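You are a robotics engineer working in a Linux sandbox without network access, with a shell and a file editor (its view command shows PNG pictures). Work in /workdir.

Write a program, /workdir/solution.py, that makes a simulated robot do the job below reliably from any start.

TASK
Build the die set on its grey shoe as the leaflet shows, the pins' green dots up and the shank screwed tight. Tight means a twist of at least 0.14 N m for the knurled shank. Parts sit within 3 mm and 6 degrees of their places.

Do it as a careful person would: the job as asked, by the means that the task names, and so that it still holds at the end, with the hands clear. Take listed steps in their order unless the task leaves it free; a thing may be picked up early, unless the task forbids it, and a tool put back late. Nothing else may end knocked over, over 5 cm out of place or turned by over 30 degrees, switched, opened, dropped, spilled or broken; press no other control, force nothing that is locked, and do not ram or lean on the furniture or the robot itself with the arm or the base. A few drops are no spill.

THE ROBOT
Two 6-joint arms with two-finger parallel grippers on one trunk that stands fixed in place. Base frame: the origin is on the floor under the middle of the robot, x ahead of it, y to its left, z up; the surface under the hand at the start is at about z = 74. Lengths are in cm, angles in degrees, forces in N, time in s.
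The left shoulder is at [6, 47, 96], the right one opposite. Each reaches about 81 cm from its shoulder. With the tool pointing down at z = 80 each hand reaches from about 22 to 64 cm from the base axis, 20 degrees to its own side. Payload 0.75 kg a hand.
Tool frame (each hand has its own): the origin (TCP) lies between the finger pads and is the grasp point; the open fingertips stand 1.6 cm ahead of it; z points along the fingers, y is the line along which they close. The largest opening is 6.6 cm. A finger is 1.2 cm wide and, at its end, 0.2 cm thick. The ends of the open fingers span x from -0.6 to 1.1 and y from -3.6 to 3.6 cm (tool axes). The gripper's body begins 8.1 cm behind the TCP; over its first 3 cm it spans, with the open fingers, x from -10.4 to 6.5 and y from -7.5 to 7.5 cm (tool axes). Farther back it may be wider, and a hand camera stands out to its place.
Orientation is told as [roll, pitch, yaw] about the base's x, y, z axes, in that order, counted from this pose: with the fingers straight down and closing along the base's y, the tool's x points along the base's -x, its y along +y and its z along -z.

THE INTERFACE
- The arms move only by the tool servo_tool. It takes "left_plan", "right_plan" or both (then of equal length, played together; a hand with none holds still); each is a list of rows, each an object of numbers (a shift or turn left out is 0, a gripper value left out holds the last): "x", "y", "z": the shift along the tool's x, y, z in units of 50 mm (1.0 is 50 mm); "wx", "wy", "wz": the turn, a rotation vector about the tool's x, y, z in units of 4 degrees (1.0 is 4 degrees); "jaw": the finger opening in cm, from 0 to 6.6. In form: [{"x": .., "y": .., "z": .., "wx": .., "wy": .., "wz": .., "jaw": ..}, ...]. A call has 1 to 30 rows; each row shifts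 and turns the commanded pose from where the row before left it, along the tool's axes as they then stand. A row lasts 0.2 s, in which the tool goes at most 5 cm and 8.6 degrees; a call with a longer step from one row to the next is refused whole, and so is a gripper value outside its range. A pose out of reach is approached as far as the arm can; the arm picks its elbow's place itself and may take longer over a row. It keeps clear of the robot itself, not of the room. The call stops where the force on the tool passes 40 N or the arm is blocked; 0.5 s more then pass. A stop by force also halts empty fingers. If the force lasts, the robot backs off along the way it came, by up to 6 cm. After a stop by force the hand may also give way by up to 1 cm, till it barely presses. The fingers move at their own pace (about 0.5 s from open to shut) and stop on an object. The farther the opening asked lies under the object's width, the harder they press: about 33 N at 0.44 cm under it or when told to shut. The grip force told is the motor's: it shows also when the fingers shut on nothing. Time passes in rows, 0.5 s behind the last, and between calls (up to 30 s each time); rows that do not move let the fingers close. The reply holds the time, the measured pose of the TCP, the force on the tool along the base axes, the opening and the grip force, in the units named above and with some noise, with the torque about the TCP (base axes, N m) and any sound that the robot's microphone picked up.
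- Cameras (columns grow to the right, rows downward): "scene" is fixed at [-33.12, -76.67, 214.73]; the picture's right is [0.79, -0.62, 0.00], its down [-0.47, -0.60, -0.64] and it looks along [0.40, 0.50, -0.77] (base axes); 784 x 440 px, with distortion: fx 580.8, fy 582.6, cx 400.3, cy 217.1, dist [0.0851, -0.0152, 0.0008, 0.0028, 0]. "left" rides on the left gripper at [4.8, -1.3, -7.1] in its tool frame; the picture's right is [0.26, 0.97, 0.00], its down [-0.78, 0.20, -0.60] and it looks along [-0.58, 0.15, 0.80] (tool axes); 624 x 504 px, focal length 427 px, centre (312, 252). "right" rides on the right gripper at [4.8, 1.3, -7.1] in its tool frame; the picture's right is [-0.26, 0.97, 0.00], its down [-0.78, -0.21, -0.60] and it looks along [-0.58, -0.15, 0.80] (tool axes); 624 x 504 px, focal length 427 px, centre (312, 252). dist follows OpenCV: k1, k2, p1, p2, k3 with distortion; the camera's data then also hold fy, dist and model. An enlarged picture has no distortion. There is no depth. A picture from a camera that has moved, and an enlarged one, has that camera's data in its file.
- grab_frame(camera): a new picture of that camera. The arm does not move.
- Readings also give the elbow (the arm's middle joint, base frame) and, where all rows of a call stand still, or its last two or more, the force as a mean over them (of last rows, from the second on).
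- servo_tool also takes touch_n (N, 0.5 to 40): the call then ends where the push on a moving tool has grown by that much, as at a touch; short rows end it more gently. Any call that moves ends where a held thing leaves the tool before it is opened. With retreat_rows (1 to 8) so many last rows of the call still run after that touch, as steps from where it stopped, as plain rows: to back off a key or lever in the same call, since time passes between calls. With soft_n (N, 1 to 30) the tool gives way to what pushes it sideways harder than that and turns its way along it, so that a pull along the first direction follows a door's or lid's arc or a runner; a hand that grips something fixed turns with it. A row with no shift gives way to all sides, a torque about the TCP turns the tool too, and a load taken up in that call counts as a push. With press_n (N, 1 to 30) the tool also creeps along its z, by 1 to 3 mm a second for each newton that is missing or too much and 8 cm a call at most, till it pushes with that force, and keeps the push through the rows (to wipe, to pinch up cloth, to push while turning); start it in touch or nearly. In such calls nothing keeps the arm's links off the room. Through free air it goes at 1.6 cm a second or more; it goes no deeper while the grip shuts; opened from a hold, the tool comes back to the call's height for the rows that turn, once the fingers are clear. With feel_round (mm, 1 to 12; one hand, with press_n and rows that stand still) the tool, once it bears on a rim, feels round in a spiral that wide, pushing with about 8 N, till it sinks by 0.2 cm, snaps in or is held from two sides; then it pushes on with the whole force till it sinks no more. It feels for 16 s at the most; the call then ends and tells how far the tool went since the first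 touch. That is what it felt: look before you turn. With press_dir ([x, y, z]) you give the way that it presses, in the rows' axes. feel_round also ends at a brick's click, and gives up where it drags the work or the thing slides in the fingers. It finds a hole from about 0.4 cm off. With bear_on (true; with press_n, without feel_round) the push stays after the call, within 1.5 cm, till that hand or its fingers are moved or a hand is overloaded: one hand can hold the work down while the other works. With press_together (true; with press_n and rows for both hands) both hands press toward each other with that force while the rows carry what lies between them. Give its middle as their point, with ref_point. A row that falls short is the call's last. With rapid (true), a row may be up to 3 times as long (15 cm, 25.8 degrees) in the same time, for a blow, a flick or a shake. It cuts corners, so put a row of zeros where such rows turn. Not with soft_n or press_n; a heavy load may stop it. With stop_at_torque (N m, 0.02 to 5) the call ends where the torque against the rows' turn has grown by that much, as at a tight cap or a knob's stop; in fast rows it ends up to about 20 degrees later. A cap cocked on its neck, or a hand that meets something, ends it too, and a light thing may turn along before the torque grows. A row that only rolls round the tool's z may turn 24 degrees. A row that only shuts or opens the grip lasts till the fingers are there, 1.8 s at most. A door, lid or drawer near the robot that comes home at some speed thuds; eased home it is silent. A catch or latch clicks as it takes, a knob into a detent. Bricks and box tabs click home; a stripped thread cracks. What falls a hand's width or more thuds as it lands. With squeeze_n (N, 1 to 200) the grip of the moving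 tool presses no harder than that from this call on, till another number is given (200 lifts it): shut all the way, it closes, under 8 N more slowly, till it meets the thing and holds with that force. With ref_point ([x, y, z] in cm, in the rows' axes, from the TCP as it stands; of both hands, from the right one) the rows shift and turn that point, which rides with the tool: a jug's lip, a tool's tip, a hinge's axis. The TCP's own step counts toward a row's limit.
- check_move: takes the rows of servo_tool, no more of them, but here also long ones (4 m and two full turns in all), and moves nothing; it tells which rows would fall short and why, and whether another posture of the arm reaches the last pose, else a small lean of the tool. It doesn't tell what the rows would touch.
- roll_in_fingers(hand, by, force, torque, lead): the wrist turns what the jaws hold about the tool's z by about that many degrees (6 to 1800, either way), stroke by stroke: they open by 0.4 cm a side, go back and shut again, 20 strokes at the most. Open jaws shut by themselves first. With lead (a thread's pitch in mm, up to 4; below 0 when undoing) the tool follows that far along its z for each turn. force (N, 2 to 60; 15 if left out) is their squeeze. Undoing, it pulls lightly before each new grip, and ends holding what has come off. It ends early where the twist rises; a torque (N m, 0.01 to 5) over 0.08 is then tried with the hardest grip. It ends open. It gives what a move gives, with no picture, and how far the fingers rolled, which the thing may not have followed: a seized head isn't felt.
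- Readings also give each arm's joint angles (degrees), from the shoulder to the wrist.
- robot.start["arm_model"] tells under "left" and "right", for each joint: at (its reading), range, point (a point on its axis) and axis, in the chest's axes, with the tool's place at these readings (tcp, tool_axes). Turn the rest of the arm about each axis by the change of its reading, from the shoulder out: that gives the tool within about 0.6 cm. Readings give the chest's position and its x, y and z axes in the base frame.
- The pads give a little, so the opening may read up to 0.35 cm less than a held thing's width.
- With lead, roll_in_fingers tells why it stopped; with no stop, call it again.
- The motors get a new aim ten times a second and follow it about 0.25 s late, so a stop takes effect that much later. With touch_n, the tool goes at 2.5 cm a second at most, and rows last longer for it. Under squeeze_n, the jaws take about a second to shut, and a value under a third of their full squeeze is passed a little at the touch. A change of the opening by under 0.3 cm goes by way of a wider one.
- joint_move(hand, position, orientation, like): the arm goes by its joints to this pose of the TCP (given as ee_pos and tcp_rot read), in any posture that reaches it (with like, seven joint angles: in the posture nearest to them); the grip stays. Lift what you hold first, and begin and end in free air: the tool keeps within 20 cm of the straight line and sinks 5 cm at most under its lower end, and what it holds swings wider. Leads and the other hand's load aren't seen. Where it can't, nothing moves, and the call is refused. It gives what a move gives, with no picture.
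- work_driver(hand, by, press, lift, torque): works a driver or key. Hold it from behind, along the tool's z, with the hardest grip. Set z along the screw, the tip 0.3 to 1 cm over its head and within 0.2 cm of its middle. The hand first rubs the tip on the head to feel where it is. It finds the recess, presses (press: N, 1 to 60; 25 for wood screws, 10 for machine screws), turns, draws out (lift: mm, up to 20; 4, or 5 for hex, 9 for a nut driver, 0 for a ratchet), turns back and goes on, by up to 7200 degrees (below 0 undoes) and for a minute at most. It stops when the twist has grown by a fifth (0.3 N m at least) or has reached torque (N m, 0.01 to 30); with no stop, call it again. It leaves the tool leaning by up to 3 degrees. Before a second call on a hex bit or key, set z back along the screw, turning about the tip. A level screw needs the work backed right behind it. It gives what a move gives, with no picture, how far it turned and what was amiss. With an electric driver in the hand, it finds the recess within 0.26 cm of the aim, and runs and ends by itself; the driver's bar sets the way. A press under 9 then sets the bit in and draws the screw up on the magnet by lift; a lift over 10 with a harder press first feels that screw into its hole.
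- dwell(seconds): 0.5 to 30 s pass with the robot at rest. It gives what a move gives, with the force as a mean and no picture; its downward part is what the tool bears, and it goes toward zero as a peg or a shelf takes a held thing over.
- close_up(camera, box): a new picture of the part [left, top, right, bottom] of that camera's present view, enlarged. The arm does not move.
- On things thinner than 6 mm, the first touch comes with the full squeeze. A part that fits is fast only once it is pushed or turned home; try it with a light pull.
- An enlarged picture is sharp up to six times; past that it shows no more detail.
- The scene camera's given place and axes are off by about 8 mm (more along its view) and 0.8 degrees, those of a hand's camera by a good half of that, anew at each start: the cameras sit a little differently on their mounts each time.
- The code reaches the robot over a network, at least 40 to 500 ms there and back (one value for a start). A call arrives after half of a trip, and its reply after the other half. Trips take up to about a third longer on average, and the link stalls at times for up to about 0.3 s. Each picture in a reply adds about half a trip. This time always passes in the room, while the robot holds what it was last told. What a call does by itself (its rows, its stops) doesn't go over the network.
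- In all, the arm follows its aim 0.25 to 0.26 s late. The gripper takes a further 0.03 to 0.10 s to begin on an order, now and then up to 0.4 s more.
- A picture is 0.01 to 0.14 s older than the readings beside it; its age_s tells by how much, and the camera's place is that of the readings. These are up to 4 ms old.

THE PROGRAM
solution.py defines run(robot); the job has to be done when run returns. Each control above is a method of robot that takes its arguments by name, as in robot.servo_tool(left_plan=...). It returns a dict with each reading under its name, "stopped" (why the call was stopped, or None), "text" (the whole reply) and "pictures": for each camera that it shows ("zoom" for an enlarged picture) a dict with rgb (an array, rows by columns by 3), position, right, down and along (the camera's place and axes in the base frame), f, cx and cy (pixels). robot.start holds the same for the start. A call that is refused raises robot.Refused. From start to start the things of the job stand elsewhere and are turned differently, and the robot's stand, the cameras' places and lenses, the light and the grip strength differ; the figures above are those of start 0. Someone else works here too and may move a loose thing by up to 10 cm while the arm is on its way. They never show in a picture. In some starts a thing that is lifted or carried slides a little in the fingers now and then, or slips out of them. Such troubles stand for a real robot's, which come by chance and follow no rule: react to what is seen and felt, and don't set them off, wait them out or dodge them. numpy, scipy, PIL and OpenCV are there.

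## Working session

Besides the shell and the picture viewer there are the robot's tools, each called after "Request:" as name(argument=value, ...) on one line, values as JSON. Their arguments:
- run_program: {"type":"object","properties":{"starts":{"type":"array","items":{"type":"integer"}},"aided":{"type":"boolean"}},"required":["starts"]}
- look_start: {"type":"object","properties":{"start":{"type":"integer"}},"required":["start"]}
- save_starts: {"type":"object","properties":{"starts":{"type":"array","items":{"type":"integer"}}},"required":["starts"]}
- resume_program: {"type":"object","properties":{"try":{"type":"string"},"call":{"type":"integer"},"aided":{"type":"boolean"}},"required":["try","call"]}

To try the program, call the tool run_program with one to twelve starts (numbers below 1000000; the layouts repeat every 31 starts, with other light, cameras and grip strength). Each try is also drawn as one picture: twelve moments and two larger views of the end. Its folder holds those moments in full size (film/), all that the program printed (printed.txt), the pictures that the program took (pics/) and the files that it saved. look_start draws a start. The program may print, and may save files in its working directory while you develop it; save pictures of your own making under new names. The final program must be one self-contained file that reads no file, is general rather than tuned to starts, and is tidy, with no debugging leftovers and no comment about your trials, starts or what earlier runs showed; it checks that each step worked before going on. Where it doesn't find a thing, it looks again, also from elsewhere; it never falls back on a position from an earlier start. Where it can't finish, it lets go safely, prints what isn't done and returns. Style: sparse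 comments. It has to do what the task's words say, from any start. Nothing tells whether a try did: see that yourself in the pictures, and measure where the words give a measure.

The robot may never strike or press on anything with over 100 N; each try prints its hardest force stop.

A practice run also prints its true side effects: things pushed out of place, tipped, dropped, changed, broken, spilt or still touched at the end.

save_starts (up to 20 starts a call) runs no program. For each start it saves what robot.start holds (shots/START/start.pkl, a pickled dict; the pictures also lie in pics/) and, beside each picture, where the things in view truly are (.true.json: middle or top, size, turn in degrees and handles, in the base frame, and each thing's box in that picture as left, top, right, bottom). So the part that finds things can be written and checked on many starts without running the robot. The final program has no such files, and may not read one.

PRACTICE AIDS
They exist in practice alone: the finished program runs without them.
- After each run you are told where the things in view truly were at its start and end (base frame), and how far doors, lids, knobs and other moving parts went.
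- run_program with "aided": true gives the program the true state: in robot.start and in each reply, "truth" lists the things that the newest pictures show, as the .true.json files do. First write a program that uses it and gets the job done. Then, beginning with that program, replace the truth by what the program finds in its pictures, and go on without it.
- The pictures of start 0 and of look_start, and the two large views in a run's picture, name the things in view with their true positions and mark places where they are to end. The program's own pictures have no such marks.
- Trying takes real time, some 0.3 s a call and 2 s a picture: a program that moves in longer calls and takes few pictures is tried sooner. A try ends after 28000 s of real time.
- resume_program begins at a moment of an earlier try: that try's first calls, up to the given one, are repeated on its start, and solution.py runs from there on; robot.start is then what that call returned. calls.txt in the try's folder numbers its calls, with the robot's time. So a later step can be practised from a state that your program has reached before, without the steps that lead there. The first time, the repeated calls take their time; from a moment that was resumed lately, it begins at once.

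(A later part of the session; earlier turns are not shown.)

```bash
cd /workdir; mkdir -p dev; cat > dev/over.py <<'E'
import json,pickle,glob,numpy as np,cv2
for s in range(40):
    try: t=json.load(open(f'shots/{s}/pics/000_scene.true.json'))
    except: continue
    d=pickle.load(open(f'shots/{s}/start.pkl','rb'))
    p=d['pictures']['scene']
    print(s,'cam',p['position'],p['f'],p['rgb'].shape,'L',d['left_ee_pos'],'R',d['right_ee_pos'],d['chest position'], d['pictures']['left']['f'],d['pictures']['left']['rgb'].shape)
    print('    ','; '.join(f"{x['name']} {x['centre']} {x['yaw']:.0f}"+(f" TILT{x['tilt']}" if x['tilt'] else '') for x in t['things']))
E
python3 dev/over.py
```

```text
0 cam [-33.12 -76.67 214.73] 580.8 (440, 784, 3) L [35.58, 21.85, 106.92] R [27.54, -8.52, 107.85] [0.0, -0.0, 96.01] 427.2 (504, 624, 3)
     passed pin [48.0, 40.1, 77.6] -26; die spring [39.1, 39.3, 75.1] -96; guide bush [28.8, 22.7, 75.0] 90; passed pin [52.4, 32.4, 77.6] 169; die spring [31.1, 14.5, 75.1] -161; guide bush [50.2, 26.3, 75.0] 126; die button [30.0, -8.9, 78.1] -88; stop post [30.4, -20.9, 78.6] -88; top plate [47.1, -17.5, 75.1] -136; round punch [51.2, -6.5, 76.4] -133; knurled shank [34.1, -30.7, 76.4] 62; punch holder [30.2, -14.9, 76.0] -88; die shoe [45.1, 10.5, 75.2] -90
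1 cam [ 32.83 -63.26 137.9 ] 580.8 (440, 784, 3) L [47.62, 33.62, 99.19] R [34.77, -5.84, 99.53] [0.03, 0.01, 95.98] 427.2 (504, 624, 3)
     passed pin [38.3, 27.9, 77.6] 21; die spring [62.4, 0.7, 75.1] -138; guide bush [32.1, 32.0, 75.0] -114; passed pin [63.4, 20.8, 77.6] -78; die spring [30.3, 18.8, 75.1] -122; guide bush [45.0, 26.2, 75.0] -61; die button [36.1, -6.0, 78.1] -90; stop post [36.1, -18.0, 78.6] -90; top plate [54.4, -11.6, 75.1] -144; round punch [42.5, -13.1, 76.4] -72; knurled shank [28.9, -9.7, 76.4] 124; punch holder [36.1, -12.0, 76.0] -90; die shoe [45.1, 10.5, 75.2] -90
2 cam [ 13.35  16.25 171.92] 508.5 (440, 784, 3) L [39.46, 24.88, 100.83] R [32.44, -13.87, 105.09] [-0.0, 0.01, 96.0] 427.2 (504, 624, 3)
     passed pin [57.1, 9.6, 77.6] -83; die spring [42.2, -4.9, 75.1] -145; guide bush [52.2, 17.1, 75.0] 154; passed pin [22.3, 21.9, 77.6] -111; die spring [26.7, 30.7, 75.1] 177; guide bush [56.0, 26.0, 75.0] -26; die button [24.7, -3.8, 78.1] -71; stop post [28.6, -15.1, 78.6] -71; top plate [45.1, -19.6, 75.1] 93; round punch [23.4, 4.9, 76.4] -138; knurled shank [52.5, -17.3, 76.4] -152; die shoe [40.1, 10.5, 75.2] -90; punch holder [26.7, -9.4, 76.0] -71; leaflet [72.8, 3.5, 87.3] -92
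3 cam [ 15.65 -94.78 210.2 ] 580.8 (440, 784, 3) L [31.63, 15.8, 103.68] R [33.16, -11.87, 98.08] [0.01, 0.01, 95.99] 427.2 (504, 624, 3)
     passed pin [58.8, -6.9, 77.6] 38; die spring [61.3, 31.4, 75.1] 98; guide bush [62.0, 19.8, 75.0] 31; passed pin [58.2, 5.9, 77.6] 89; die spring [38.9, 40.8, 75.1] 55; guide bush [50.9, 24.2, 75.0] 25; die button [43.4, -4.9, 78.1] -94; stop post [42.5, -16.9, 78.6] -94; top plate [58.5, -19.4, 75.1] 2; round punch [43.6, -23.8, 76.4] 13; knurled shank [32.5, -17.6, 76.4] 126; punch holder [43.0, -10.9, 76.0] -94; die shoe [50.1, 10.5, 75.2] -90; spool carton [40.6, -50.5, 75.6] -87
4 cam [ 21.23 -59.18 152.83] 513.9 (440, 784, 3) L [40.54, 26.72, 100.84] R [28.38, -5.05, 107.98] [0.0, -0.01, 96.0] 427.2 (504, 624, 3)
     passed pin [57.9, 39.5, 77.6] 177; die spring [39.2, 30.2, 75.1] -52; guide bush [32.4, 4.4, 75.0] 52; passed pin [61.1, 10.8, 77.6] 174; die spring [62.5, 17.8, 75.1] 146; guide bush [50.9, 22.9, 75.0] -180; die button [39.9, -8.8, 78.1] -96; stop post [38.6, -20.7, 78.6] -96; top plate [60.7, -22.3, 75.1] -176; round punch [45.8, -14.0, 76.4] -177; knurled shank [34.9, 20.2, 76.4] -177; die shoe [45.1, 10.5, 75.2] -90; punch holder [39.3, -14.8, 76.0] -96
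5 cam [-34.3  -78.35 208.52] 580.8 (440, 784, 3) L [41.13, 35.45, 107.2] R [34.49, -7.2, 101.38] [0.01, 0.02, 95.99] 427.2 (504, 624, 3)
     passed pin [28.6, 20.9, 77.6] 129; die spring [40.3, -1.2, 75.1] 96; guide bush [25.5, 29.0, 75.0] 127; die spring [50.7, 30.3, 75.1] -137; guide bush [26.1, 45.7, 75.0] -49; die button [30.1, -4.2, 78.1] -91; stop post [29.8, -16.2, 78.6] -91; top plate [53.3, -5.7, 75.1] 50; round punch [27.6, 3.1, 76.4] -52; knurled shank [40.7, -20.5, 76.4] 124; punch holder [30.0, -10.2, 76.0] -91; die shoe [40.1, 15.5, 75.2] -90; leaflet [72.0, 5.4, 87.3] -90
6 cam [  4.59  -1.03 207.1 ] 544.1 (440, 784, 3) L [33.85, 40.47, 99.14] R [35.22, -0.94, 97.47] [0.01, 0.01, 96.0] 427.2 (504, 624, 3)
     passed pin [37.1, 33.9, 77.6] 122; die spring [57.5, 19.7, 75.1] 64; guide bush [54.5, 41.2, 75.0] 68; passed pin [28.3, 14.9, 77.6] 14; die spring [52.0, 28.0, 75.1] 13; guide bush [51.9, 9.7, 75.0] -125; die button [25.2, -4.5, 78.1] -86; stop post [26.0, -16.5, 78.6] -86; top plate [45.9, -12.9, 75.1] 178; round punch [33.1, -1.2, 76.4] 97; knurled shank [43.9, 28.5, 76.4] -107; die shoe [40.1, 10.5, 75.2] -90; punch holder [25.6, -10.5, 76.0] -86
7 cam [ 21.57  -4.61 172.36] 447.5 (440, 784, 3) L [39.41, 28.87, 106.29] R [35.14, -0.76, 95.39] [0.0, -0.0, 95.99] 427.2 (504, 624, 3)
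     passed pin [26.9, 19.8, 77.6] -10; die spring [31.3, 46.8, 75.1] -147; guide bush [48.7, 31.4, 75.0] -116; passed pin [47.6, 22.9, 77.6] 134; die spring [41.5, 27.3, 75.1] 35; guide bush [28.0, 31.7, 75.0] 101; die button [25.5, -1.9, 78.1] -98; stop post [23.8, -13.8, 78.6] -98; top plate [49.4, -2.2, 75.1] -95; round punch [44.7, -13.6, 76.4] -17; knurled shank [52.3, 10.4, 76.4] -107; punch holder [24.6, -7.9, 76.0] -98; die shoe [35.1, 10.5, 75.2] -90; leaflet [70.7, 12.0, 87.3] -88
8 cam [-39.09 -97.6  183.57] 580.8 (440, 784, 3) L [35.37, 22.23, 104.07] R [34.6, -6.67, 98.34] [0.01, 0.01, 95.99] 427.2 (504, 624, 3)
     passed pin [29.7, 17.1, 77.6] 107; die spring [53.3, 28.2, 75.1] -132; guide bush [35.6, 24.1, 75.0] 21; passed pin [49.1, 37.6, 77.6] -150; die spring [43.8, 25.2, 75.1] -125; guide bush [57.3, 15.1, 75.0] 116; die button [31.1, -2.1, 78.1] -87; stop post [31.8, -14.0, 78.6] -87; top plate [41.9, -9.3, 75.1] 99; round punch [28.1, -27.4, 76.4] 78; knurled shank [53.3, -17.0, 76.4] -72; punch holder [31.4, -8.0, 76.0] -87; die shoe [45.1, 10.5, 75.2] -90
9 cam [ -42.36 -135.47  218.73] 580.8 (440, 784, 3) L [45.95, 33.46, 100.44] R [27.76, -7.9, 106.94] [-0.0, 0.01, 96.0] 427.2 (504, 624, 3)
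     passed pin [60.6, 22.3, 77.6] -86; die spring [28.0, 23.1, 75.1] 74; guide bush [39.5, 40.6, 75.0] 24; passed pin [45.4, 36.3, 77.6] -13; guide bush [60.9, 28.4, 75.0] -55; die button [38.3, -11.0, 78.1] -63; stop post [43.8, -21.7, 78.6] -63; top plate [53.2, -11.6, 75.1] 88; round punch [55.0, 9.0, 76.4] 116; knurled shank [29.6, -13.1, 76.4] 83; die shoe [45.1, 10.5, 75.2] -90; punch holder [41.1, -16.4, 76.0] -63; leaflet [78.7, 9.5, 87.3] -89
10 cam [ -5.12  21.13 175.68] 544.1 (440, 784, 3) L [38.25, 31.77, 105.26] R [34.5, -7.03, 102.47] [0.01, -0.01, 96.01] 427.2 (504, 624, 3)
     passed pin [53.9, 12.8, 77.6] -14; die spring [30.0, 26.0, 75.1] 179; guide bush [29.4, 6.6, 75.0] -107; passed pin [37.5, 50.3, 77.6] -171; die spring [34.0, 37.7, 75.1] -70; guide bush [40.1, 28.9, 75.0] -174; die button [26.7, -0.8, 78.1] -91; stop post [26.5, -12.8, 78.6] -91; top plate [55.0, -7.5, 75.1] 110; round punch [42.8, -15.8, 76.4] -22; knurled shank [42.7, -3.9, 76.4] -119; punch holder [26.6, -6.8, 76.0] -91; die shoe [40.1, 15.5, 75.2] -90; leaflet [69.6, 25.2, 87.3] -86
11 cam [-17.91 -40.66 144.93] 580.8 (440, 784, 3) L [33.46, 25.04, 107.89] R [35.09, -2.9, 95.43] [0.01, -0.01, 96.01] 427.2 (504, 624, 3)
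     passed pin [41.2, -3.3, 77.6] 70; die spring [51.4, 24.9, 75.1] -95; guide bush [29.6, 47.9, 75.0] -63; passed pin [49.2, 19.1, 77.6] -88; die spring [50.5, 35.2, 75.1] -76; guide bush [37.5, 36.4, 75.0] -95; die button [30.8, -1.4, 78.1] -89; stop post [30.9, -13.4, 78.6] -89; top plate [49.0, -14.9, 75.1] -117; round punch [22.1, 7.4, 76.4] -39; knurled shank [50.1, 7.7, 76.4] 58; punch holder [30.8, -7.4, 76.0] -89; die shoe [40.1, 15.5, 75.2] -90
12 cam [  6.82  27.02 171.09] 580.8 (440, 784, 3) L [40.11, 42.95, 104.95] R [35.16, -1.45, 95.47] [0.01, -0.01, 96.0] 427.2 (504, 624, 3)
     passed pin [43.6, 31.2, 77.6] -21; die spring [47.8, -1.3, 75.1] 61; guide bush [49.5, 35.7, 75.0] 135; passed pin [52.6, 14.4, 77.6] 75; die spring [29.7, 32.1, 75.1] 74; guide bush [30.0, 18.4, 75.0] -121; die button [28.7, -2.8, 78.1] -88; stop post [29.1, -14.8, 78.6] -88; top plate [43.0, -18.2, 75.1] 48; round punch [23.9, 5.0, 76.4] 50; knurled shank [54.6, 5.9, 76.4] 122; punch holder [28.9, -8.8, 76.0] -88; die shoe [40.1, 15.5, 75.2] -90
13 cam [  1.28  42.27 208.91] 580.8 (440, 784, 3) L [34.27, 23.93, 108.44] R [34.66, -6.43, 100.56] [0.0, -0.01, 96.0] 427.2 (504, 624, 3)
     passed pin [49.2, -4.3, 77.6] -154; die spring [51.7, 1.4, 75.1] -9; guide bush [54.2, 18.7, 75.0] -91; passed pin [27.2, 24.6, 77.6] 15; die spring [36.8, 46.9, 75.1] 101; guide bush [30.1, 11.8, 75.0] -10; die button [31.2, -13.4, 78.1] -85; stop post [32.2, -25.4, 78.6] -85; top plate [60.8, -16.9, 75.1] 179; round punch [49.1, 14.8, 76.4] -99; knurled shank [22.5, 3.1, 76.4] 160; punch holder [31.7, -19.4, 76.0] -85; die shoe [40.1, 10.5, 75.2] -90
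14 cam [ 17.09 -63.64 144.1 ] 567.7 (440, 784, 3) L [41.41, 26.32, 102.26] R [27.17, -9.72, 106.17] [-0.01, 0.0, 96.0] 427.2 (504, 624, 3)
     passed pin [31.8, 31.1, 77.6] -103; die spring [35.0, 1.6, 75.1] 53; guide bush [56.3, 26.5, 75.0] 59; passed pin [61.2, 9.0, 77.6] -145; die spring [41.1, 13.1, 75.1] -37; guide bush [42.9, 25.5, 75.0] 140; die button [35.4, -9.5, 78.1] -66; stop post [40.3, -20.4, 78.6] -66; top plate [55.1, -21.1, 75.1] -166; round punch [58.5, -13.4, 76.4] 97; knurled shank [51.2, -2.4, 76.4] 131; die shoe [50.1, 10.5, 75.2] -90; punch holder [37.8, -15.0, 76.0] -66; leaflet [81.1, 20.8, 87.3] -83
15 cam [  0.66  16.99 211.91] 580.8 (440, 784, 3) L [34.11, 24.11, 106.35] R [34.93, -4.61, 103.32] [-0.0, 0.02, 96.02] 427.2 (504, 624, 3)
     passed pin [50.1, 1.4, 77.6] 84; die spring [49.8, 20.7, 75.1] 75; guide bush [24.8, 28.8, 75.0] -63; passed pin [38.2, 29.9, 77.6] -77; die spring [26.0, 22.4, 75.1] 97; guide bush [45.2, 40.6, 75.0] 109; die button [28.6, -1.7, 78.1] -87; stop post [29.1, -13.7, 78.6] -87; top plate [44.4, -18.0, 75.1] 88; round punch [29.2, 4.5, 76.4] 82; knurled shank [40.3, 1.3, 76.4] 21; punch holder [28.9, -7.7, 76.0] -87; die shoe [40.1, 15.5, 75.2] -90; leaflet [71.9, 19.9, 87.3] -99
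16 cam [ 18.7   -3.66 173.02] 497.4 (440, 784, 3) L [41.0, 42.27, 101.21] R [35.18, 0.58, 95.41] [-0.0, 0.01, 96.01] 427.2 (504, 624, 3)
     passed pin [58.9, 20.1, 77.6] 167; die spring [29.2, 12.1, 75.1] -21; guide bush [22.6, 21.8, 75.0] -163; passed pin [28.8, 22.6, 77.6] 164; die spring [44.3, 34.2, 75.1] 129; guide bush [54.9, 34.4, 75.0] 172; die button [29.8, 0.5, 78.1] -87; stop post [30.4, -11.5, 78.6] -87; top plate [51.4, 17.8, 75.1] -77; round punch [46.6, -0.8, 76.4] 1; knurled shank [41.2, -12.2, 76.4] -64; punch holder [30.1, -5.5, 76.0] -87; die shoe [40.1, 15.5, 75.2] -90; leaflet [73.6, 11.0, 87.3] -92
17 cam [ 18.07 -56.23 142.46] 543.1 (440, 784, 3) L [36.73, 19.73, 98.66] R [31.45, -16.03, 104.95] [0.01, -0.0, 96.01] 427.2 (504, 624, 3)
     passed pin [36.6, 23.5, 77.6] -106; die spring [26.0, 23.9, 75.1] -114; guide bush [22.2, 2.2, 75.0] 48; passed pin [43.3, 31.9, 77.6] -45; die spring [46.4, 9.3, 75.1] 141; die button [23.5, -10.9, 78.1] -77; stop post [26.1, -22.6, 78.6] -77; top plate [45.6, -7.8, 75.1] 82; round punch [36.1, -14.2, 76.4] -84; knurled shank [36.6, -23.0, 76.4] -47; die shoe [35.1, 10.5, 75.2] -90; punch holder [24.8, -16.8, 76.0] -77; leaflet [68.3, 12.4, 87.3] -87
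18 cam [ 16.78 -65.46 144.39] 580.8 (440, 784, 3) L [36.04, 30.12, 99.66] R [28.47, -4.57, 107.78] [0.01, 0.02, 95.99] 427.2 (504, 624, 3)
     passed pin [31.1, 42.3, 77.6] -25; die spring [54.6, 26.2, 75.1] 77; guide bush [30.3, 19.8, 75.0] 121; passed pin [53.2, 18.6, 77.6] 128; die spring [25.2, 33.3, 75.1] 89; guide bush [24.3, 6.4, 75.0] 9; die button [27.4, -7.0, 78.1] -73; stop post [30.8, -18.5, 78.6] -73; top plate [57.4, -16.4, 75.1] -120; round punch [37.5, -1.0, 76.4] 121; knurled shank [38.8, -13.4, 76.4] -91; die shoe [40.1, 15.5, 75.2] -90; punch holder [29.1, -12.7, 76.0] -73; leaflet [70.0, 15.2, 87.3] -87
19 cam [  7.11  17.79 207.61] 580.8 (440, 784, 3) L [45.46, 32.05, 97.82] R [34.93, -4.84, 100.92] [-0.01, 0.02, 96.01] 427.2 (504, 624, 3)
     passed pin [45.4, 40.6, 77.6] 119; die spring [58.4, 10.1, 75.1] 57; guide bush [30.4, 4.3, 75.0] -82; passed pin [35.1, 39.3, 77.6] 112; die spring [36.3, 2.8, 75.1] -50; guide bush [49.1, 25.2, 75.0] -83; die button [34.9, -9.5, 78.1] -99; stop post [33.0, -21.4, 78.6] -99; top plate [51.3, -10.5, 75.1] -149; round punch [45.6, -28.4, 76.4] 10; knurled shank [32.3, 15.8, 76.4] 30; punch holder [33.9, -15.5, 76.0] -99; die shoe [45.1, 10.5, 75.2] -90; leaflet [73.3, 10.7, 87.3] -86
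20 cam [-77.95 -97.98 232.89] 580.8 (440, 784, 3) L [33.79, 24.59, 104.9] R [34.51, -7.19, 99.06] [-0.01, 0.0, 96.01] 427.2 (504, 624, 3)
     passed pin [50.8, 35.0, 77.6] 127; die spring [57.5, 22.2, 75.1] 111; guide bush [49.7, 17.6, 75.0] -11; passed pin [55.8, 16.3, 77.6] 111; die spring [35.6, 31.8, 75.1] -136; guide bush [40.9, 44.8, 75.0] -115; die button [31.4, -5.9, 78.1] -118; stop post [25.7, -16.5, 78.6] -118; top plate [45.5, -18.0, 75.1] 13; round punch [35.8, 1.0, 76.4] -62; knurled shank [53.2, 7.4, 76.4] -165; punch holder [28.5, -11.2, 76.0] -118; die shoe [40.1, 15.5, 75.2] -90; spool carton [30.6, -45.5, 75.6] -87
21 cam [-15.76 -44.94 134.12] 514.3 (440, 784, 3) L [37.4, 18.53, 98.52] R [32.71, -13.19, 100.08] [0.01, -0.01, 96.0] 427.2 (504, 624, 3)
     passed pin [47.1, 34.6, 77.6] -79; die spring [33.3, 23.4, 75.1] -68; guide bush [36.2, -2.1, 75.0] -32; passed pin [39.5, 44.2, 77.6] -61; die spring [55.8, 15.4, 75.1] -47; guide bush [40.5, 35.3, 75.0] 14; die button [28.3, 3.6, 78.1] -112; stop post [23.9, -7.6, 78.6] -112; top plate [45.1, -16.0, 75.1] 8; round punch [30.0, -26.4, 76.4] -124; knurled shank [26.9, -17.4, 76.4] 42; die shoe [40.1, 10.5, 75.2] -90; punch holder [26.1, -2.0, 76.0] -112; leaflet [70.5, 7.1, 87.3] -91
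22 cam [  6.3  -26.78 208.57] 580.8 (440, 784, 3) L [37.58, 27.96, 105.85] R [35.08, -2.95, 95.49] [-0.01, -0.0, 95.99] 427.2 (504, 624, 3)
     passed pin [50.2, -1.0, 77.6] -123; die spring [39.2, 41.9, 75.1] 92; guide bush [31.5, 42.8, 75.0] -40; passed pin [61.4, 20.2, 77.6] 60; die spring [39.2, 33.3, 75.1] 96; guide bush [34.4, 25.0, 75.0] -47; die button [40.9, -5.2, 78.1] -101; stop post [38.6, -16.9, 78.6] -101; top plate [50.5, -15.5, 75.1] 77; round punch [28.1, -7.5, 76.4] -25; knurled shank [33.0, 14.3, 76.4] -142; punch holder [39.7, -11.1, 76.0] -101; die shoe [45.1, 10.5, 75.2] -90
23 cam [ 37.88 -69.47 137.86] 540.3 (440, 784, 3) L [36.66, 19.85, 100.74] R [31.66, -15.58, 107.28] [0.02, 0.01, 95.99] 427.2 (504, 624, 3)
     passed pin [37.4, -5.4, 77.6] -117; die spring [55.2, 42.9, 75.1] -14; guide bush [33.6, 4.0, 75.0] 100; passed pin [59.0, 2.4, 77.6] 134; die spring [55.7, 31.3, 75.1] 127; guide bush [44.1, 37.4, 75.0] 113; die button [28.0, -8.1, 78.1] -83; stop post [29.4, -20.0, 78.6] -83; top plate [49.9, -25.6, 75.1] 7; round punch [32.2, 15.9, 76.4] 96; knurled shank [45.0, -4.5, 76.4] 140; die shoe [45.1, 10.5, 75.2] -90; punch holder [28.7, -14.1, 76.0] -83; leaflet [76.6, 19.5, 87.3] -78
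24 cam [ -1.94 -63.72 181.95] 580.8 (440, 784, 3) L [41.14, 30.98, 102.85] R [35.23, 0.36, 95.38] [0.01, 0.01, 95.99] 427.2 (504, 624, 3)
     passed pin [52.8, 19.7, 77.6] 154; die spring [48.0, -7.0, 75.1] 10; guide bush [47.8, 39.6, 75.0] 16; passed pin [36.7, 41.9, 77.6] -157; die spring [57.5, 27.5, 75.1] -158; guide bush [38.9, 33.0, 75.0] -116; die button [39.1, -4.2, 78.1] -98; stop post [37.3, -16.1, 78.6] -98; top plate [24.3, 20.2, 75.1] -103; round punch [46.0, 2.1, 76.4] -123; knurled shank [60.6, -12.6, 76.4] 87; punch holder [38.2, -10.2, 76.0] -98; die shoe [40.1, 15.5, 75.2] -90; leaflet [73.6, 15.8, 87.3] -88
25 cam [ 20.63   3.57 177.48] 412.9 (440, 784, 3) L [42.01, 31.58, 101.14] R [35.17, -1.77, 98.67] [-0.0, -0.01, 96.01] 427.2 (504, 624, 3)
     passed pin [53.9, 7.0, 77.6] 100; die spring [27.0, 19.9, 75.1] -141; guide bush [57.4, 35.1, 75.0] 6; passed pin [28.8, 48.9, 77.6] 89; die spring [30.3, 37.5, 75.1] -42; guide bush [48.2, 43.7, 75.0] -141; die button [31.5, -0.2, 78.1] -93; stop post [30.9, -12.2, 78.6] -93; top plate [50.2, -9.6, 75.1] -72; round punch [58.8, -2.4, 76.4] 98; knurled shank [24.4, 11.9, 76.4] -128; punch holder [31.2, -6.2, 76.0] -93; die shoe [40.1, 15.5, 75.2] -90; leaflet [72.3, 15.3, 87.3] -90
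26 cam [ -3.29  33.49 207.53] 580.8 (440, 784, 3) L [34.99, 22.8, 97.89] R [34.13, -8.31, 98.81] [0.0, -0.01, 96.0] 427.2 (504, 624, 3)
     passed pin [49.3, 33.4, 77.6] -166; die spring [54.1, -3.0, 75.1] 63; guide bush [33.2, 28.2, 75.0] -103; passed pin [63.9, 36.5, 77.6] -126; die spring [46.5, 39.9, 75.1] -69; guide bush [55.1, 17.1, 75.0] -77; die button [34.7, -11.7, 78.1] -105; stop post [31.6, -23.3, 78.6] -105; top plate [48.4, -28.8, 75.1] -135; round punch [44.0, -9.6, 76.4] -7; knurled shank [53.9, 7.0, 76.4] -11; punch holder [33.2, -17.5, 76.0] -105; die shoe [45.1, 10.5, 75.2] -90; leaflet [73.5, 11.3, 87.3] -91
27 cam [  5.59 -75.32 120.14] 580.8 (440, 784, 3) L [36.12, 20.92, 101.85] R [32.75, -13.12, 101.57] [0.01, 0.01, 95.99] 427.2 (504, 624, 3)
     passed pin [36.3, 11.8, 77.6] 173; die spring [48.6, 27.0, 75.1] -167; guide bush [37.0, 34.4, 75.0] -139; passed pin [54.4, 25.6, 77.6] 122; die spring [30.9, 19.1, 75.1] 127; guide bush [43.9, 47.5, 75.0] -13; die button [38.1, -7.9, 78.1] -94; stop post [37.3, -19.9, 78.6] -94; top plate [56.6, -22.4, 75.1] -73; round punch [29.0, -2.4, 76.4] 1; knurled shank [38.9, -32.3, 76.4] -116; punch holder [37.7, -13.9, 76.0] -94; die shoe [45.1, 10.5, 75.2] -90; leaflet [69.3, 9.3, 87.3] -87
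28 cam [  7.98 -65.29 138.1 ] 580.8 (440, 784, 3) L [40.95, 29.44, 98.57] R [28.22, -6.04, 106.84] [0.02, -0.0, 96.01] 427.2 (504, 624, 3)
     passed pin [65.0, 24.9, 77.6] 83; die spring [53.9, 25.4, 75.1] -26; guide bush [26.4, 10.5, 75.0] 79; passed pin [55.7, 11.2, 77.6] -154; die spring [43.1, 32.7, 75.1] 87; guide bush [44.1, 26.0, 75.0] -26; die button [34.9, -8.7, 78.1] -91; stop post [34.7, -20.7, 78.6] -91; top plate [56.1, -12.9, 75.1] -103; round punch [44.6, -0.6, 76.4] -7; knurled shank [55.9, 19.2, 76.4] 127; die shoe [45.1, 10.5, 75.2] -90; punch holder [34.8, -14.7, 76.0] -91; leaflet [80.1, 19.6, 87.3] -87
29 cam [-45.87 -92.75 188.99] 580.8 (440, 784, 3) L [36.35, 34.24, 97.87] R [28.31, -5.3, 105.96] [-0.0, -0.0, 96.0] 427.2 (504, 624, 3)
     passed pin [30.9, 38.2, 77.6] -75; die spring [52.5, 8.0, 75.1] -58; passed pin [46.0, 35.8, 77.6] -145; die spring [45.7, 43.2, 75.1] 8; guide bush [47.6, 28.7, 75.0] 112; die button [24.8, 0.9, 78.1] -84; stop post [26.0, -11.1, 78.6] -84; top plate [47.9, -4.2, 75.1] 96; round punch [39.0, 3.6, 76.4] 53; knurled shank [54.2, -19.9, 76.4] -165; die shoe [40.1, 15.5, 75.2] -90; punch holder [25.4, -5.1, 76.0] -84
30 cam [-25.84 -39.75 150.61] 580.8 (440, 784, 3) L [36.68, 38.67, 106.32] R [35.2, -0.79, 95.41] [0.0, -0.01, 95.99] 427.2 (504, 624, 3)
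     passed pin [22.7, 9.8, 77.6] -2; die spring [23.8, 22.7, 75.1] -169; guide bush [21.9, 31.3, 75.0] 88; passed pin [30.8, 42.4, 77.6] 137; die spring [31.9, 28.2, 75.1] -140; guide bush [30.3, 18.5, 75.0] 145; die button [44.6, -4.4, 78.1] -110; stop post [40.5, -15.6, 78.6] -110; top plate [53.0, 30.1, 75.1] 94; round punch [39.3, -25.0, 76.4] -2; knurled shank [53.5, 7.8, 76.4] 10; punch holder [42.6, -10.0, 76.0] -110; die shoe [40.1, 15.5, 75.2] -90; leaflet [69.8, 28.4, 87.3] -96
31 cam [ 23.07  15.75 178.11] 432.7 (440, 784, 3) L [35.62, 21.75, 98.67] R [33.91, -9.3, 97.73] [0.01, 0.01, 96.0] 427.2 (504, 624, 3)
     passed pin [48.0, 40.1, 77.6] -26; die spring [39.1, 39.3, 75.1] -96; guide bush [28.8, 22.7, 75.0] 90; passed pin [52.4, 32.4, 77.6] 169; die spring [31.1, 14.5, 75.1] -161; guide bush [50.2, 26.3, 75.0] 126; die button [30.0, -8.9, 78.1] -88; stop post [30.4, -20.9, 78.6] -88; top plate [47.1, -17.5, 75.1] -136; round punch [51.2, -6.5, 76.4] -133; knurled shank [34.1, -30.7, 76.4] 62; punch holder [30.2, -14.9, 76.0] -88; die shoe [45.1, 10.5, 75.2] -90; leaflet [75.7, 14.5, 87.3] -96
32 cam [ 24.99 -60.7  140.21] 568.6 (440, 784, 3) L [30.04, 18.62, 108.56] R [28.52, -4.57, 108.12] [-0.0, 0.01, 96.0] 427.2 (504, 624, 3)
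     passed pin [38.3, 27.9, 77.6] 21; die spring [62.4, 0.7, 75.1] -138; guide bush [32.1, 32.0, 75.0] -114; passed pin [63.4, 20.8, 77.6] -78; die spring [30.3, 18.8, 75.1] -122; guide bush [45.0, 26.2, 75.0] -61; die button [36.1, -6.0, 78.1] -90; stop post [36.1, -18.0, 78.6] -90; top plate [54.4, -11.6, 75.1] -144; round punch [42.5, -13.1, 76.4] -72; knurled shank [28.9, -9.7, 76.4] 124; punch holder [36.1, -12.0, 76.0] -90; die shoe [45.1, 10.5, 75.2] -90
33 cam [ -16.35 -122.05  176.61] 580.8 (440, 784, 3) L [35.56, 21.97, 106.62] R [28.08, -6.57, 105.63] [0.01, -0.01, 96.0] 427.2 (504, 624, 3)
     passed pin [57.1, 9.7, 77.6] -83; die spring [42.2, -4.8, 75.1] -145; guide bush [52.2, 17.2, 75.0] 154; passed pin [22.3, 21.9, 77.6] -110; die spring [26.7, 30.7, 75.1] 177; guide bush [56.0, 26.0, 75.0] -26; die button [24.7, -3.8, 78.1] -71; stop post [28.6, -15.1, 78.6] -71; top plate [45.1, -19.6, 75.1] 93; knurled shank [52.5, -17.3, 76.4] -152; punch holder [26.7, -9.4, 76.0] -71; die shoe [40.1, 10.5, 75.2] -90
34 cam [ 43.25 -61.98 138.78] 508.7 (440, 784, 3) L [37.16, 18.98, 99.95] R [28.04, -6.9, 107.97] [-0.01, -0.0, 95.99] 427.2 (504, 624, 3)
     passed pin [58.8, -6.9, 77.6] 38; die spring [61.3, 31.4, 75.1] 98; guide bush [62.0, 19.8, 75.0] 31; passed pin [58.2, 5.9, 77.6] 89; die spring [38.9, 40.8, 75.1] 55; guide bush [50.9, 24.2, 75.0] 25; die button [43.4, -4.9, 78.1] -94; stop post [42.5, -16.9, 78.6] -94; top plate [58.5, -19.4, 75.1] 2; round punch [43.6, -23.8, 76.4] 13; knurled shank [32.5, -17.6, 76.4] 126; die shoe [50.1, 10.5, 75.2] -90; punch holder [43.0, -10.9, 76.0] -94
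35 cam [-20.86 -70.52 227.19] 580.8 (440, 784, 3) L [36.47, 20.27, 104.99] R [34.55, -6.59, 97.67] [-0.01, -0.04, 96.0] 427.2 (504, 624, 3)
     passed pin [57.9, 39.5, 77.6] 177; die spring [39.2, 30.2, 75.1] -52; guide bush [32.4, 4.4, 75.0] 52; passed pin [61.1, 10.8, 77.6] 174; die spring [62.5, 17.8, 75.1] 146; guide bush [50.9, 22.9, 75.0] -180; die button [39.9, -8.8, 78.1] -96; stop post [38.6, -20.7, 78.6] -96; top plate [60.7, -22.3, 75.1] -176; round punch [45.8, -14.0, 76.4] -177; knurled shank [34.9, 20.2, 76.4] -177; punch holder [39.3, -14.8, 76.0] -96; die shoe [45.1, 10.5, 75.2] -90
36 cam [-10.86  54.75 155.04] 447.6 (440, 784, 3) L [46.36, 37.88, 103.04] R [35.08, -2.96, 95.44] [-0.01, 0.01, 95.99] 427.2 (504, 624, 3)
     passed pin [28.6, 20.9, 77.6] 129; die spring [40.3, -1.2, 75.1] 96; guide bush [25.5, 29.0, 75.0] 127; passed pin [57.8, 13.8, 77.6] 116; die spring [50.7, 30.3, 75.1] -137; guide bush [26.0, 45.7, 75.0] -49; die button [30.1, -4.2, 78.1] -91; stop post [29.8, -16.2, 78.6] -91; top plate [53.3, -5.7, 75.1] 50; round punch [27.6, 3.1, 76.4] -52; knurled shank [40.7, -20.5, 76.4] 124; punch holder [30.0, -10.2, 76.0] -91; die shoe [40.1, 15.5, 75.2] -90; leaflet [72.0, 5.4, 87.3] -90
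37 cam [ -8.76   4.28 203.47] 580.8 (440, 784, 3) L [36.92, 43.05, 105.73] R [28.7, 2.55, 99.21] [-0.01, 0.01, 95.99] 427.2 (504, 624, 3)
     passed pin [37.1, 33.9, 77.6] 122; die spring [57.5, 19.7, 75.1] 64; guide bush [54.5, 41.2, 75.0] 68; passed pin [28.3, 14.9, 77.6] 14; die spring [52.0, 28.0, 75.1] 13; guide bush [51.9, 9.7, 75.0] -125; die button [25.2, -4.5, 78.1] -86; stop post [26.0, -16.5, 78.6] -86; top plate [45.9, -12.9, 75.1] 178; round punch [33.1, -1.2, 76.4] 97; knurled shank [43.9, 28.5, 76.4] -108; punch holder [25.6, -10.5, 76.0] -86; die shoe [40.1, 10.5, 75.2] -90
38 cam [ -59.83 -114.93  225.57] 580.8 (440, 784, 3) L [39.78, 31.33, 103.12] R [28.45, -4.47, 108.09] [-0.0, -0.0, 96.02] 427.2 (504, 624, 3)
     passed pin [26.9, 19.8, 77.6] -10; die spring [31.3, 46.8, 75.1] -147; guide bush [48.7, 31.4, 75.0] -116; passed pin [47.6, 22.9, 77.6] 134; die spring [41.5, 27.3, 75.1] 35; guide bush [28.0, 31.7, 75.0] 101; die button [25.5, -1.9, 78.1] -98; stop post [23.8, -13.8, 78.6] -98; top plate [49.4, -2.2, 75.1] -95; round punch [44.7, -13.6, 76.4] -17; knurled shank [52.3, 10.4, 76.4] -107; punch holder [24.6, -7.9, 76.0] -98; die shoe [35.1, 10.5, 75.2] -90; leaflet [70.7, 12.0, 87.3] -88
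39 cam [ 28.58 -61.23 139.96] 464.6 (440, 784, 3) L [45.06, 30.05, 98.32] R [34.82, -5.3, 98.35] [-0.01, -0.0, 96.02] 427.2 (504, 624, 3)
     passed pin [29.7, 17.1, 77.6] 107; die spring [53.3, 28.2, 75.1] -132; guide bush [35.6, 24.0, 75.0] 21; passed pin [49.2, 37.6, 77.6] -150; die spring [43.8, 25.2, 75.1] -125; guide bush [57.3, 15.1, 75.0] 116; die button [31.1, -2.1, 78.1] -87; stop post [31.8, -14.0, 78.6] -87; top plate [41.9, -9.3, 75.1] 99; round punch [28.1, -27.4, 76.4] 78; knurled shank [53.3, -17.1, 76.4] -72; punch holder [31.4, -8.1, 76.0] -87; die shoe [45.1, 10.5, 75.2] -90; leaflet [78.4, 7.2, 87.3] -86
```

```bash
cd /workdir; cat > solution.py <<'E'
import time
def run(robot):
    t=time.time()
    for box in ([520,60,784,410],[590,65,720,190],[660,130,784,300],[525,130,660,270],[560,220,730,400]):
        r=robot.close_up(camera='scene',box=box)
        print(r['text'], {k:(v if k!='rgb' else v.shape) for k,v in r['pictures']['zoom'].items()}, time.time()-t)
    for box in ([300,170,460,310],[290,290,440,440],[440,260,570,420],[470,170,540,230]):
        r=robot.close_up(camera='scene',box=box)
    r=robot.servo_tool(left_plan=[{'z':-0.2}]*3)
    print(r['text'], r['pictures'].keys(), r.keys(), time.time()-t)
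    print(r.get('truth'))
    print(dir(robot))
E
```

```text
(no output)
```

Request:
run_program(starts=[1], aided=true)

```text
start 1: the program ran to its end; ended at 5 s after 10 calls; force stops 0; side effects: none; picture: runs/004_start1/film.png
truly, at the start (base frame, cm): passed pin middle [38.3, 27.9, 77.6], turned 21.0 degrees; die spring middle [62.4, 0.7, 75.1], turned -138.0 degrees; guide bush middle [32.1, 32.0, 75.0], turned -114.0 degrees; passed pin middle [63.4, 20.8, 77.6], turned -78.0 degrees; die spring middle [30.3, 18.8, 75.1], turned -122.0 degrees; guide bush middle [45.0, 26.2, 75.0], turned -61.0 degrees; die button middle [36.1, -6.0, 78.1], turned -90.0 degrees; stop post middle [36.1, -18.0, 78.6], turned -90.0 degrees; top plate middle [54.4, -11.6, 75.1], turned -144.0 degrees; round punch middle [42.5, -13.1, 76.4], turned -72.0 degrees; knurled shank middle [28.9, -9.7, 76.4], turned 124.0 degrees; punch holder middle [36.1, -12.0, 76.0], turned -90.0 degrees; die shoe middle [45.1, 10.5, 75.2], turned -90.0 degrees
truly, at the end (base frame, cm): passed pin middle [38.3, 27.9, 77.6], turned 21.0 degrees; die spring middle [62.4, 0.7, 75.1], turned -138.0 degrees; guide bush middle [32.1, 32.0, 75.0], turned -114.0 degrees; passed pin middle [63.4, 20.8, 77.6], turned -78.0 degrees; die spring middle [30.3, 18.8, 75.1], turned -122.0 degrees; guide bush middle [45.0, 26.2, 75.0], turned -61.0 degrees; die button middle [36.1, -6.0, 78.1], turned -90.0 degrees; stop post middle [36.1, -18.0, 78.6], turned -90.0 degrees; top plate middle [54.4, -11.6, 75.1], turned -144.0 degrees; round punch middle [42.5, -13.1, 76.4], turned -72.0 degrees; knurled shank middle [28.9, -9.7, 76.4], turned 124.0 degrees; punch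 holder middle [36.1, -12.0, 76.0], turned -90.0 degrees; die shoe middle [45.1, 10.5, 75.2], turned -90.0 degrees
ce', 'left_joint angles', 'left_elbow', 'right_ee_pos', 'right_tcp_rot', 'right_wrist_force', 'right_torque', 'right_gripper_width', 'right_finger_force', 'right_joint angles', 'right_elbow', "left joints allow a turn about the tool's z of", 'chest position', 'chest axes', 'truth', 'pictures']) 5.943890333175659
[{'name': 'passed pin', 'centre': [38.3, 27.9, 77.6], 'size': [2.2, 2.2, 7.2], 'yaw': 21.0, 'tilt': 0, 'foot_top_z': [74.0, 81.2]}, {'name': 'die spring', 'centre': [62.4, 0.7, 75.1], 'size': [3.4, 3.4, 2.2], 'yaw': -138.0, 'tilt': 0, 'foot_top_z': [74.0, 76.2]}, {'name': 'guide bush', 'centre': [32.1, 32.0, 75.0], 'size': [3.7, 3.7, 2.0], 'yaw': -114.0, 'tilt': 0, 'foot_top_z': [74.0, 76.0]}, {'name': 'passed pin', 'centre': [63.4, 20.8, 77.6], 'size': [2.2, 2.2, 7.2], 'yaw': -78.0, 'tilt': 0, 'foot_top_z': [74.0, 81.2]}, {'name': 'die spring', 'centre': [30.3, 18.8, 75.1], 'size': [3.4, 3.4, 2.2], 'yaw': -122.0, 'tilt': 0, 'foot_top_z': [74.0, 76.2]}, {'name': 'guide bush', 'centre': [45.0, 26.2, 75.0], 'size': [3.7, 3.7, 2.0], 'yaw': -61.0, 'tilt': 0, 'foot_top_z': [74.0, 76.0]}, {'name': 'die button', 'centre': [36.1, -6.0, 78.1], 'size': [3.0, 3.0, 2.0], 'yaw': -90.0, 'tilt': 0, 'foot_top_z': [77.1, 79.1]}, {'name': 'stop post', 'centre': [36.1, -18.0, 78.6], 'size': [1.8, 1.8, 3.3], 'yaw': -90.0, 'tilt': 0, 'foot_top_z': [76.9, 80.2]}, {'name': 'top plate', 'centre': [54.4, -11.6, 75.1], 'size': [16.0, 5.0, 2.3], 'yaw': -144.0, 'tilt': 0, 'foot_top_z': [74.0, 76.3]}, {'name': 'round punch', 'centre': [42.5, -13.1, 76.4], 'size': [1.8, 1.8, 4.9], 'yaw': -72.0, 'tilt': 0, 'foot_top_z': [74.0, 78.9]}, {'name': 'knurled shank', 'centre': [28.9, -9.7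, 76.4], 'size': [3.6, 3.6, 4.9], 'yaw': 124.0, 'tilt': 0, 'foot_top_z': [74.0, 78.9]}, {'name': 'punch holder', 'centre': [36.1, -12.0, 76.0], 'size': [18.0, 5.0, 4.0], 'yaw': -90.0, 'tilt': 0, 'foot_top_z': [74.0, 78.0]}, {'name': 'die shoe', 'centre': [45.1, 10.5, 75.2], 'size': [17.0, 10.0, 2.5], 'yaw': -90.0, 'tilt': 0, 'foot_top_z': [74.0, 76.5]}]
['Refused', '__class__', '__delattr__', '__dict__', '__dir__', '__doc__', '__eq__', '__firstlineno__', '__format__', '__ge__', '__getattr__', '__getattribute__', '__getstate__', '__gt__', '__hash__', '__init__', '__init_subclass__', '__le__', '__lt__', '__module__', '__ne__', '__new__', '__reduce__', '__reduce_ex__', '__repr__', '__setattr__', '__sizeof__', '__static_attributes__', '__str__', '__subclasshook__', '__weakref__', '_answer', '_n', 'start']
```

```bash
cd /workdir; ls -R runs/004_start1; cut -c1-900 runs/004_start1/printed.txt; cat runs/004_start1/calls.txt
```

```text
runs/004_start1:
calls.txt
film
film.png
pics
printed.txt
solution.py

runs/004_start1/film:
00_0s.png
01_0s.png
02_0s.png
03_0s.png
04_0s.png
05_0s.png
06_5s.png
07_5s.png
08_5s.png
09_5s.png
10_5s.png
11_5s.png

runs/004_start1/pics:
000_left.json
000_left.png
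000_right.json
000_right.png
000_scene.json
000_scene.png
001_zoom.json
001_zoom.png
002_zoom.json
002_zoom.png
003_zoom.json
003_zoom.png
004_zoom.json
004_zoom.png
005_zoom.json
005_zoom.png
006_zoom.json
006_zoom.png
007_zoom.json
007_zoom.png
008_zoom.json
008_zoom.png
009_zoom.json
009_zoom.png
1.29 times; it has an f, cx and cy of its own {'position': array([ 32.83, -63.26, 137.9 ]), 'right': array([ 0.9892, -0.1467,  0.    ]), 'down': array([-0.0874, -0.5891, -0.8033]), 'along': array([ 0.1179,  0.7946, -0.5956]), 'f': 747.2, 'cx': 283.9, 'cy': 199.4, 'age_s': 0.051, 'rgb': (443, 784, 3)} 0.677910566329956
3.61 times; it has an f, cx and cy of its own {'position': array([ 32.83, -63.26, 137.9 ]), 'right': array([ 0.9892, -0.1467,  0.    ]), 'down': array([-0.0874, -0.5891, -0.8033]), 'along': array([ 0.1179,  0.7946, -0.5956]), 'f': 2094.0, 'cx': -505.1, 'cy': 538.7, 'age_s': 0.023, 'rgb': (443, 784, 3)} 1.2272381782531738
2.67 times; it has an f, cx and cy of its own {'position': array([ 32.83, -63.26, 137.9 ]), 'right': array([ 0.9892, -0.1467,  0.    ]), 'down': array([-0.0874, -0.5891, -0.8033]), 'along': array([ 0.1179,  0.7946, -0.5956]), 'f': 1549.9, 'cx': -253.5, 'cy': 227.3, 'age_s': 0.052, 'rgb': (443, 784, 3)} 1.814462661743164
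3.20 times; it has an f, cx and cy of its own {'position': array([ 32.83, -63.26, 137.9 ]), 'right': array([ 0.9892, -0.1467,  0.    ]), 'down': array([-0.0874, -0.5891, -0.8033]), 'along': array([ 0.1179,  0.7946, -0.5956]), 'f': 1857.0, 'cx': -213.2, 'cy': 275.7, 'age_s': 0.033, 'rgb': (443, 784, 3)} 2.2730343341827393
2.51 times; it has an f, cx and cy of its own {'position': array([ 32.83, -63.26, 137.9 ]), 'right': array([ 0.9892, -0.1467,  0.    ]), 'down': array([-0.0874, -0.5891, -0.8033]), 'along': array([ 0.1179,  0.7946, -0.5956]), 'f': 1457.6, 'cx': -191.7, 'cy': -6.9, 'age_s': 0.032, 'rgb': (443, 784, 3)} 2.8219516277313232
clock: 4.5
left_ee_pos: [47.52, 33.68, 101.76]
left_tcp_rot: [0.6, 1.6, -0.1]
left_wrist_force: [-1.9, 0.0, -3.4]
left_torque: [-0.03, -0.1, 0.02]
left_gripper_width: 6.6
left_finger_force: 0.1
left_joint angles: [17.8, 16.5, 0.0, 76.1, -0.1, 89.2, 17.6]
left_elbow: [19.5, 42.59, 123.08]
right_ee_pos: [34.76, -5.85, 99.56]
right_tcp_rot: [-0.9, 0.6, 0.2]
right_wrist_force: [-1.4, -3.8, -1.6]
right_torque: [0.12, -0.11, 0.01]
right_gripper_width: 6.6
right_finger_force: 0.1
right_joint angles: [55.1, 31.1, 0.0, 57.1, 0.0, 92.9, 54.8]
right_elbow: [17.79, -30.1, 118.61]
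left joints allow a turn about the tool's z of: [190.0, -150.0]
chest position: [0.03, 0.01, 95.98]
chest axes: [[1.0, 0.0, 0.0], [0.0, 1.0, 0.0], [0.0, 0.0, 1.0]] dict_keys([]) dict_keys(['stopped', 'text', 'clock', 'left_ee_pos', 'left_tcp_rot', 'left_wrist_force', 'left_torque', 'left_gripper_width', 'left_finger_force', 'left_joint angles', 'left_elbow', 'right_ee_pos', 'right_tcp_rot', 'right_wrist_force', 'right_torque', 'right_gripper_width', 'right_finger_force', 'right_joint angles', 'right_elbow', "left joints allow a turn about the tool's z of", 'chest position', 'chest axes', 'truth', 'pictures']) 5.943890333175659
[{'name': 'passed pin', 'centre': [38.3, 27.9, 77.6], 'size': [2.2, 2.2, 7.2], 'yaw': 21.0, 'tilt': 0, 'foot_top_z': [74.0, 81.2]}, {'name': 'die spring', 'centre': [62.4, 0.7, 75.1], 'size': [3.4, 3.4, 2.2], 'yaw': -138.0, 'tilt': 0, 'foot_top_z': [74.0, 76.2]}, {'name': 'guide bush', 'centre': [32.1, 32.0, 75.0], 'size': [3.7, 3.7, 2.0], 'yaw': -114.0, 'tilt': 0, 'foot_top_z': [74.0, 76.0]}, {'name': 'passed pin', 'centre': [63.4, 20.8, 77.6], 'size': [2.2, 2.2, 7.2], 'yaw': -78.0, 'tilt': 0, 'foot_top_z': [74.0, 81.2]}, {'name': 'die spring', 'centre': [30.3, 18.8, 75.1], 'size': [3.4, 3.4, 2.2], 'yaw': -122.0, 'tilt': 0, 'foot_top_z': [74.0, 76.2]}, {'name': 'guide bush', 'centre': [45.0, 26.2, 75.0], 'size': [3.7, 3.7, 2.0], 'yaw': -61.0, 'tilt': 0, 'foot_top_z': [74.0, 76.0]}, {'name': 'die button', 'centre': [36.1, -6.0, 78.1], 'size': [3.0, 3.0, 2.0], 'yaw': -90.0, 'tilt': 0, 'fo
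['Refused', '__class__', '__delattr__', '__dict__', '__dir__', '__doc__', '__eq__', '__firstlineno__', '__format__', '__ge__', '__getattr__', '__getattribute__', '__getstate__', '__gt__', '__hash__', '__init__', '__init_subclass__', '__le__', '__lt__', '__module__', '__ne__', '__new__', '__reduce__', '__reduce_ex__', '__repr__', '__setattr__', '__sizeof__', '__static_attributes__', '__str__', '__subclasshook__', '__weakref__', '_answer', '_n', 'start']
1 0.1 s close_up
2 0.5 s close_up
3 0.8 s close_up
4 1.2 s close_up
5 1.5 s close_up
6 1.8 s close_up
7 2.1 s close_up
8 2.5 s close_up
9 2.9 s close_up
10 4.5 s servo_tool
```

View /workdir/runs/004_start1/film.png

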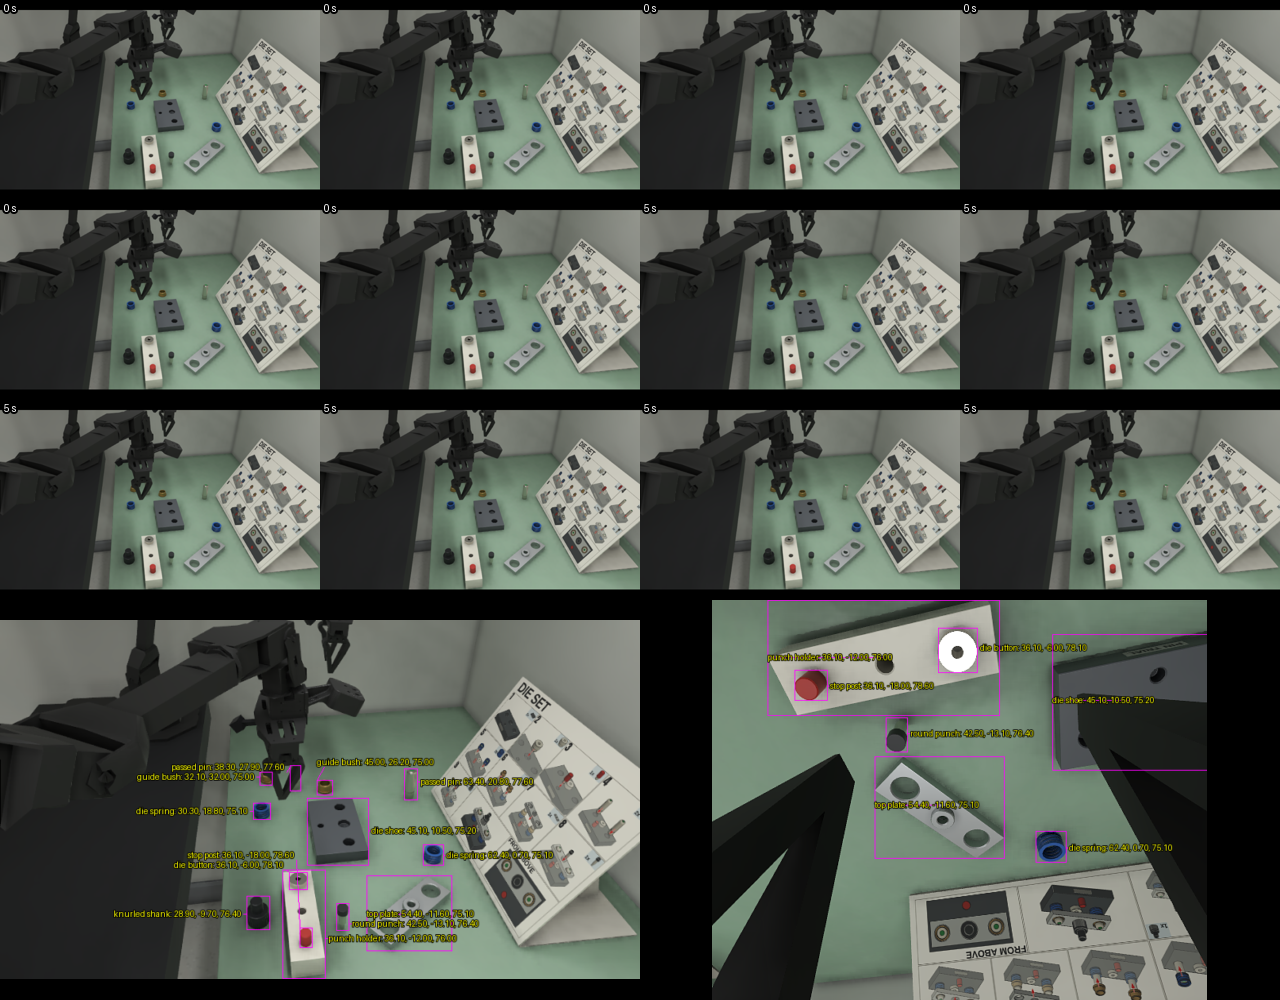

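```bash
cd /workdir; cat > dev/mont.py <<'E'
import sys,cv2,numpy as np
def mont(ims,cols,scale=1.0,labels=None):
    ims=[cv2.resize(i,None,fx=scale,fy=scale,interpolation=cv2.INTER_AREA if scale<1 else cv2.INTER_CUBIC) if scale!=1 else i.copy() for i in ims]
    h=max(i.shape[0] for i in ims); w=max(i.shape[1] for i in ims)
    rows=(len(ims)+cols-1)//cols
    out=np.zeros((rows*h,cols*w,3),np.uint8)
    for k,i in enumerate(ims):
        if labels: cv2.putText(i,labels[k],(4,16),0,0.5,(0,255,255),1)
        out[k//cols*h:k//cols*h+i.shape[0],k%cols*w:k%cols*w+i.shape[1]]=i
    return out
if __name__=='__main__':
    out,cols,scale=sys.argv[1],int(sys.argv[2]),float(sys.argv[3])
    fs=sys.argv[4:]
    cv2.imwrite(out,mont([cv2.imread(f) for f in fs],cols,scale,['/'.join(f.split('/')[-3::2])[:-4] for f in fs]))
E
mkdir -p v; python3 dev/mont.py v/a.png 2 1 runs/004_start1/pics/00[6789]_zoom.png
```

```text
(no output)
```

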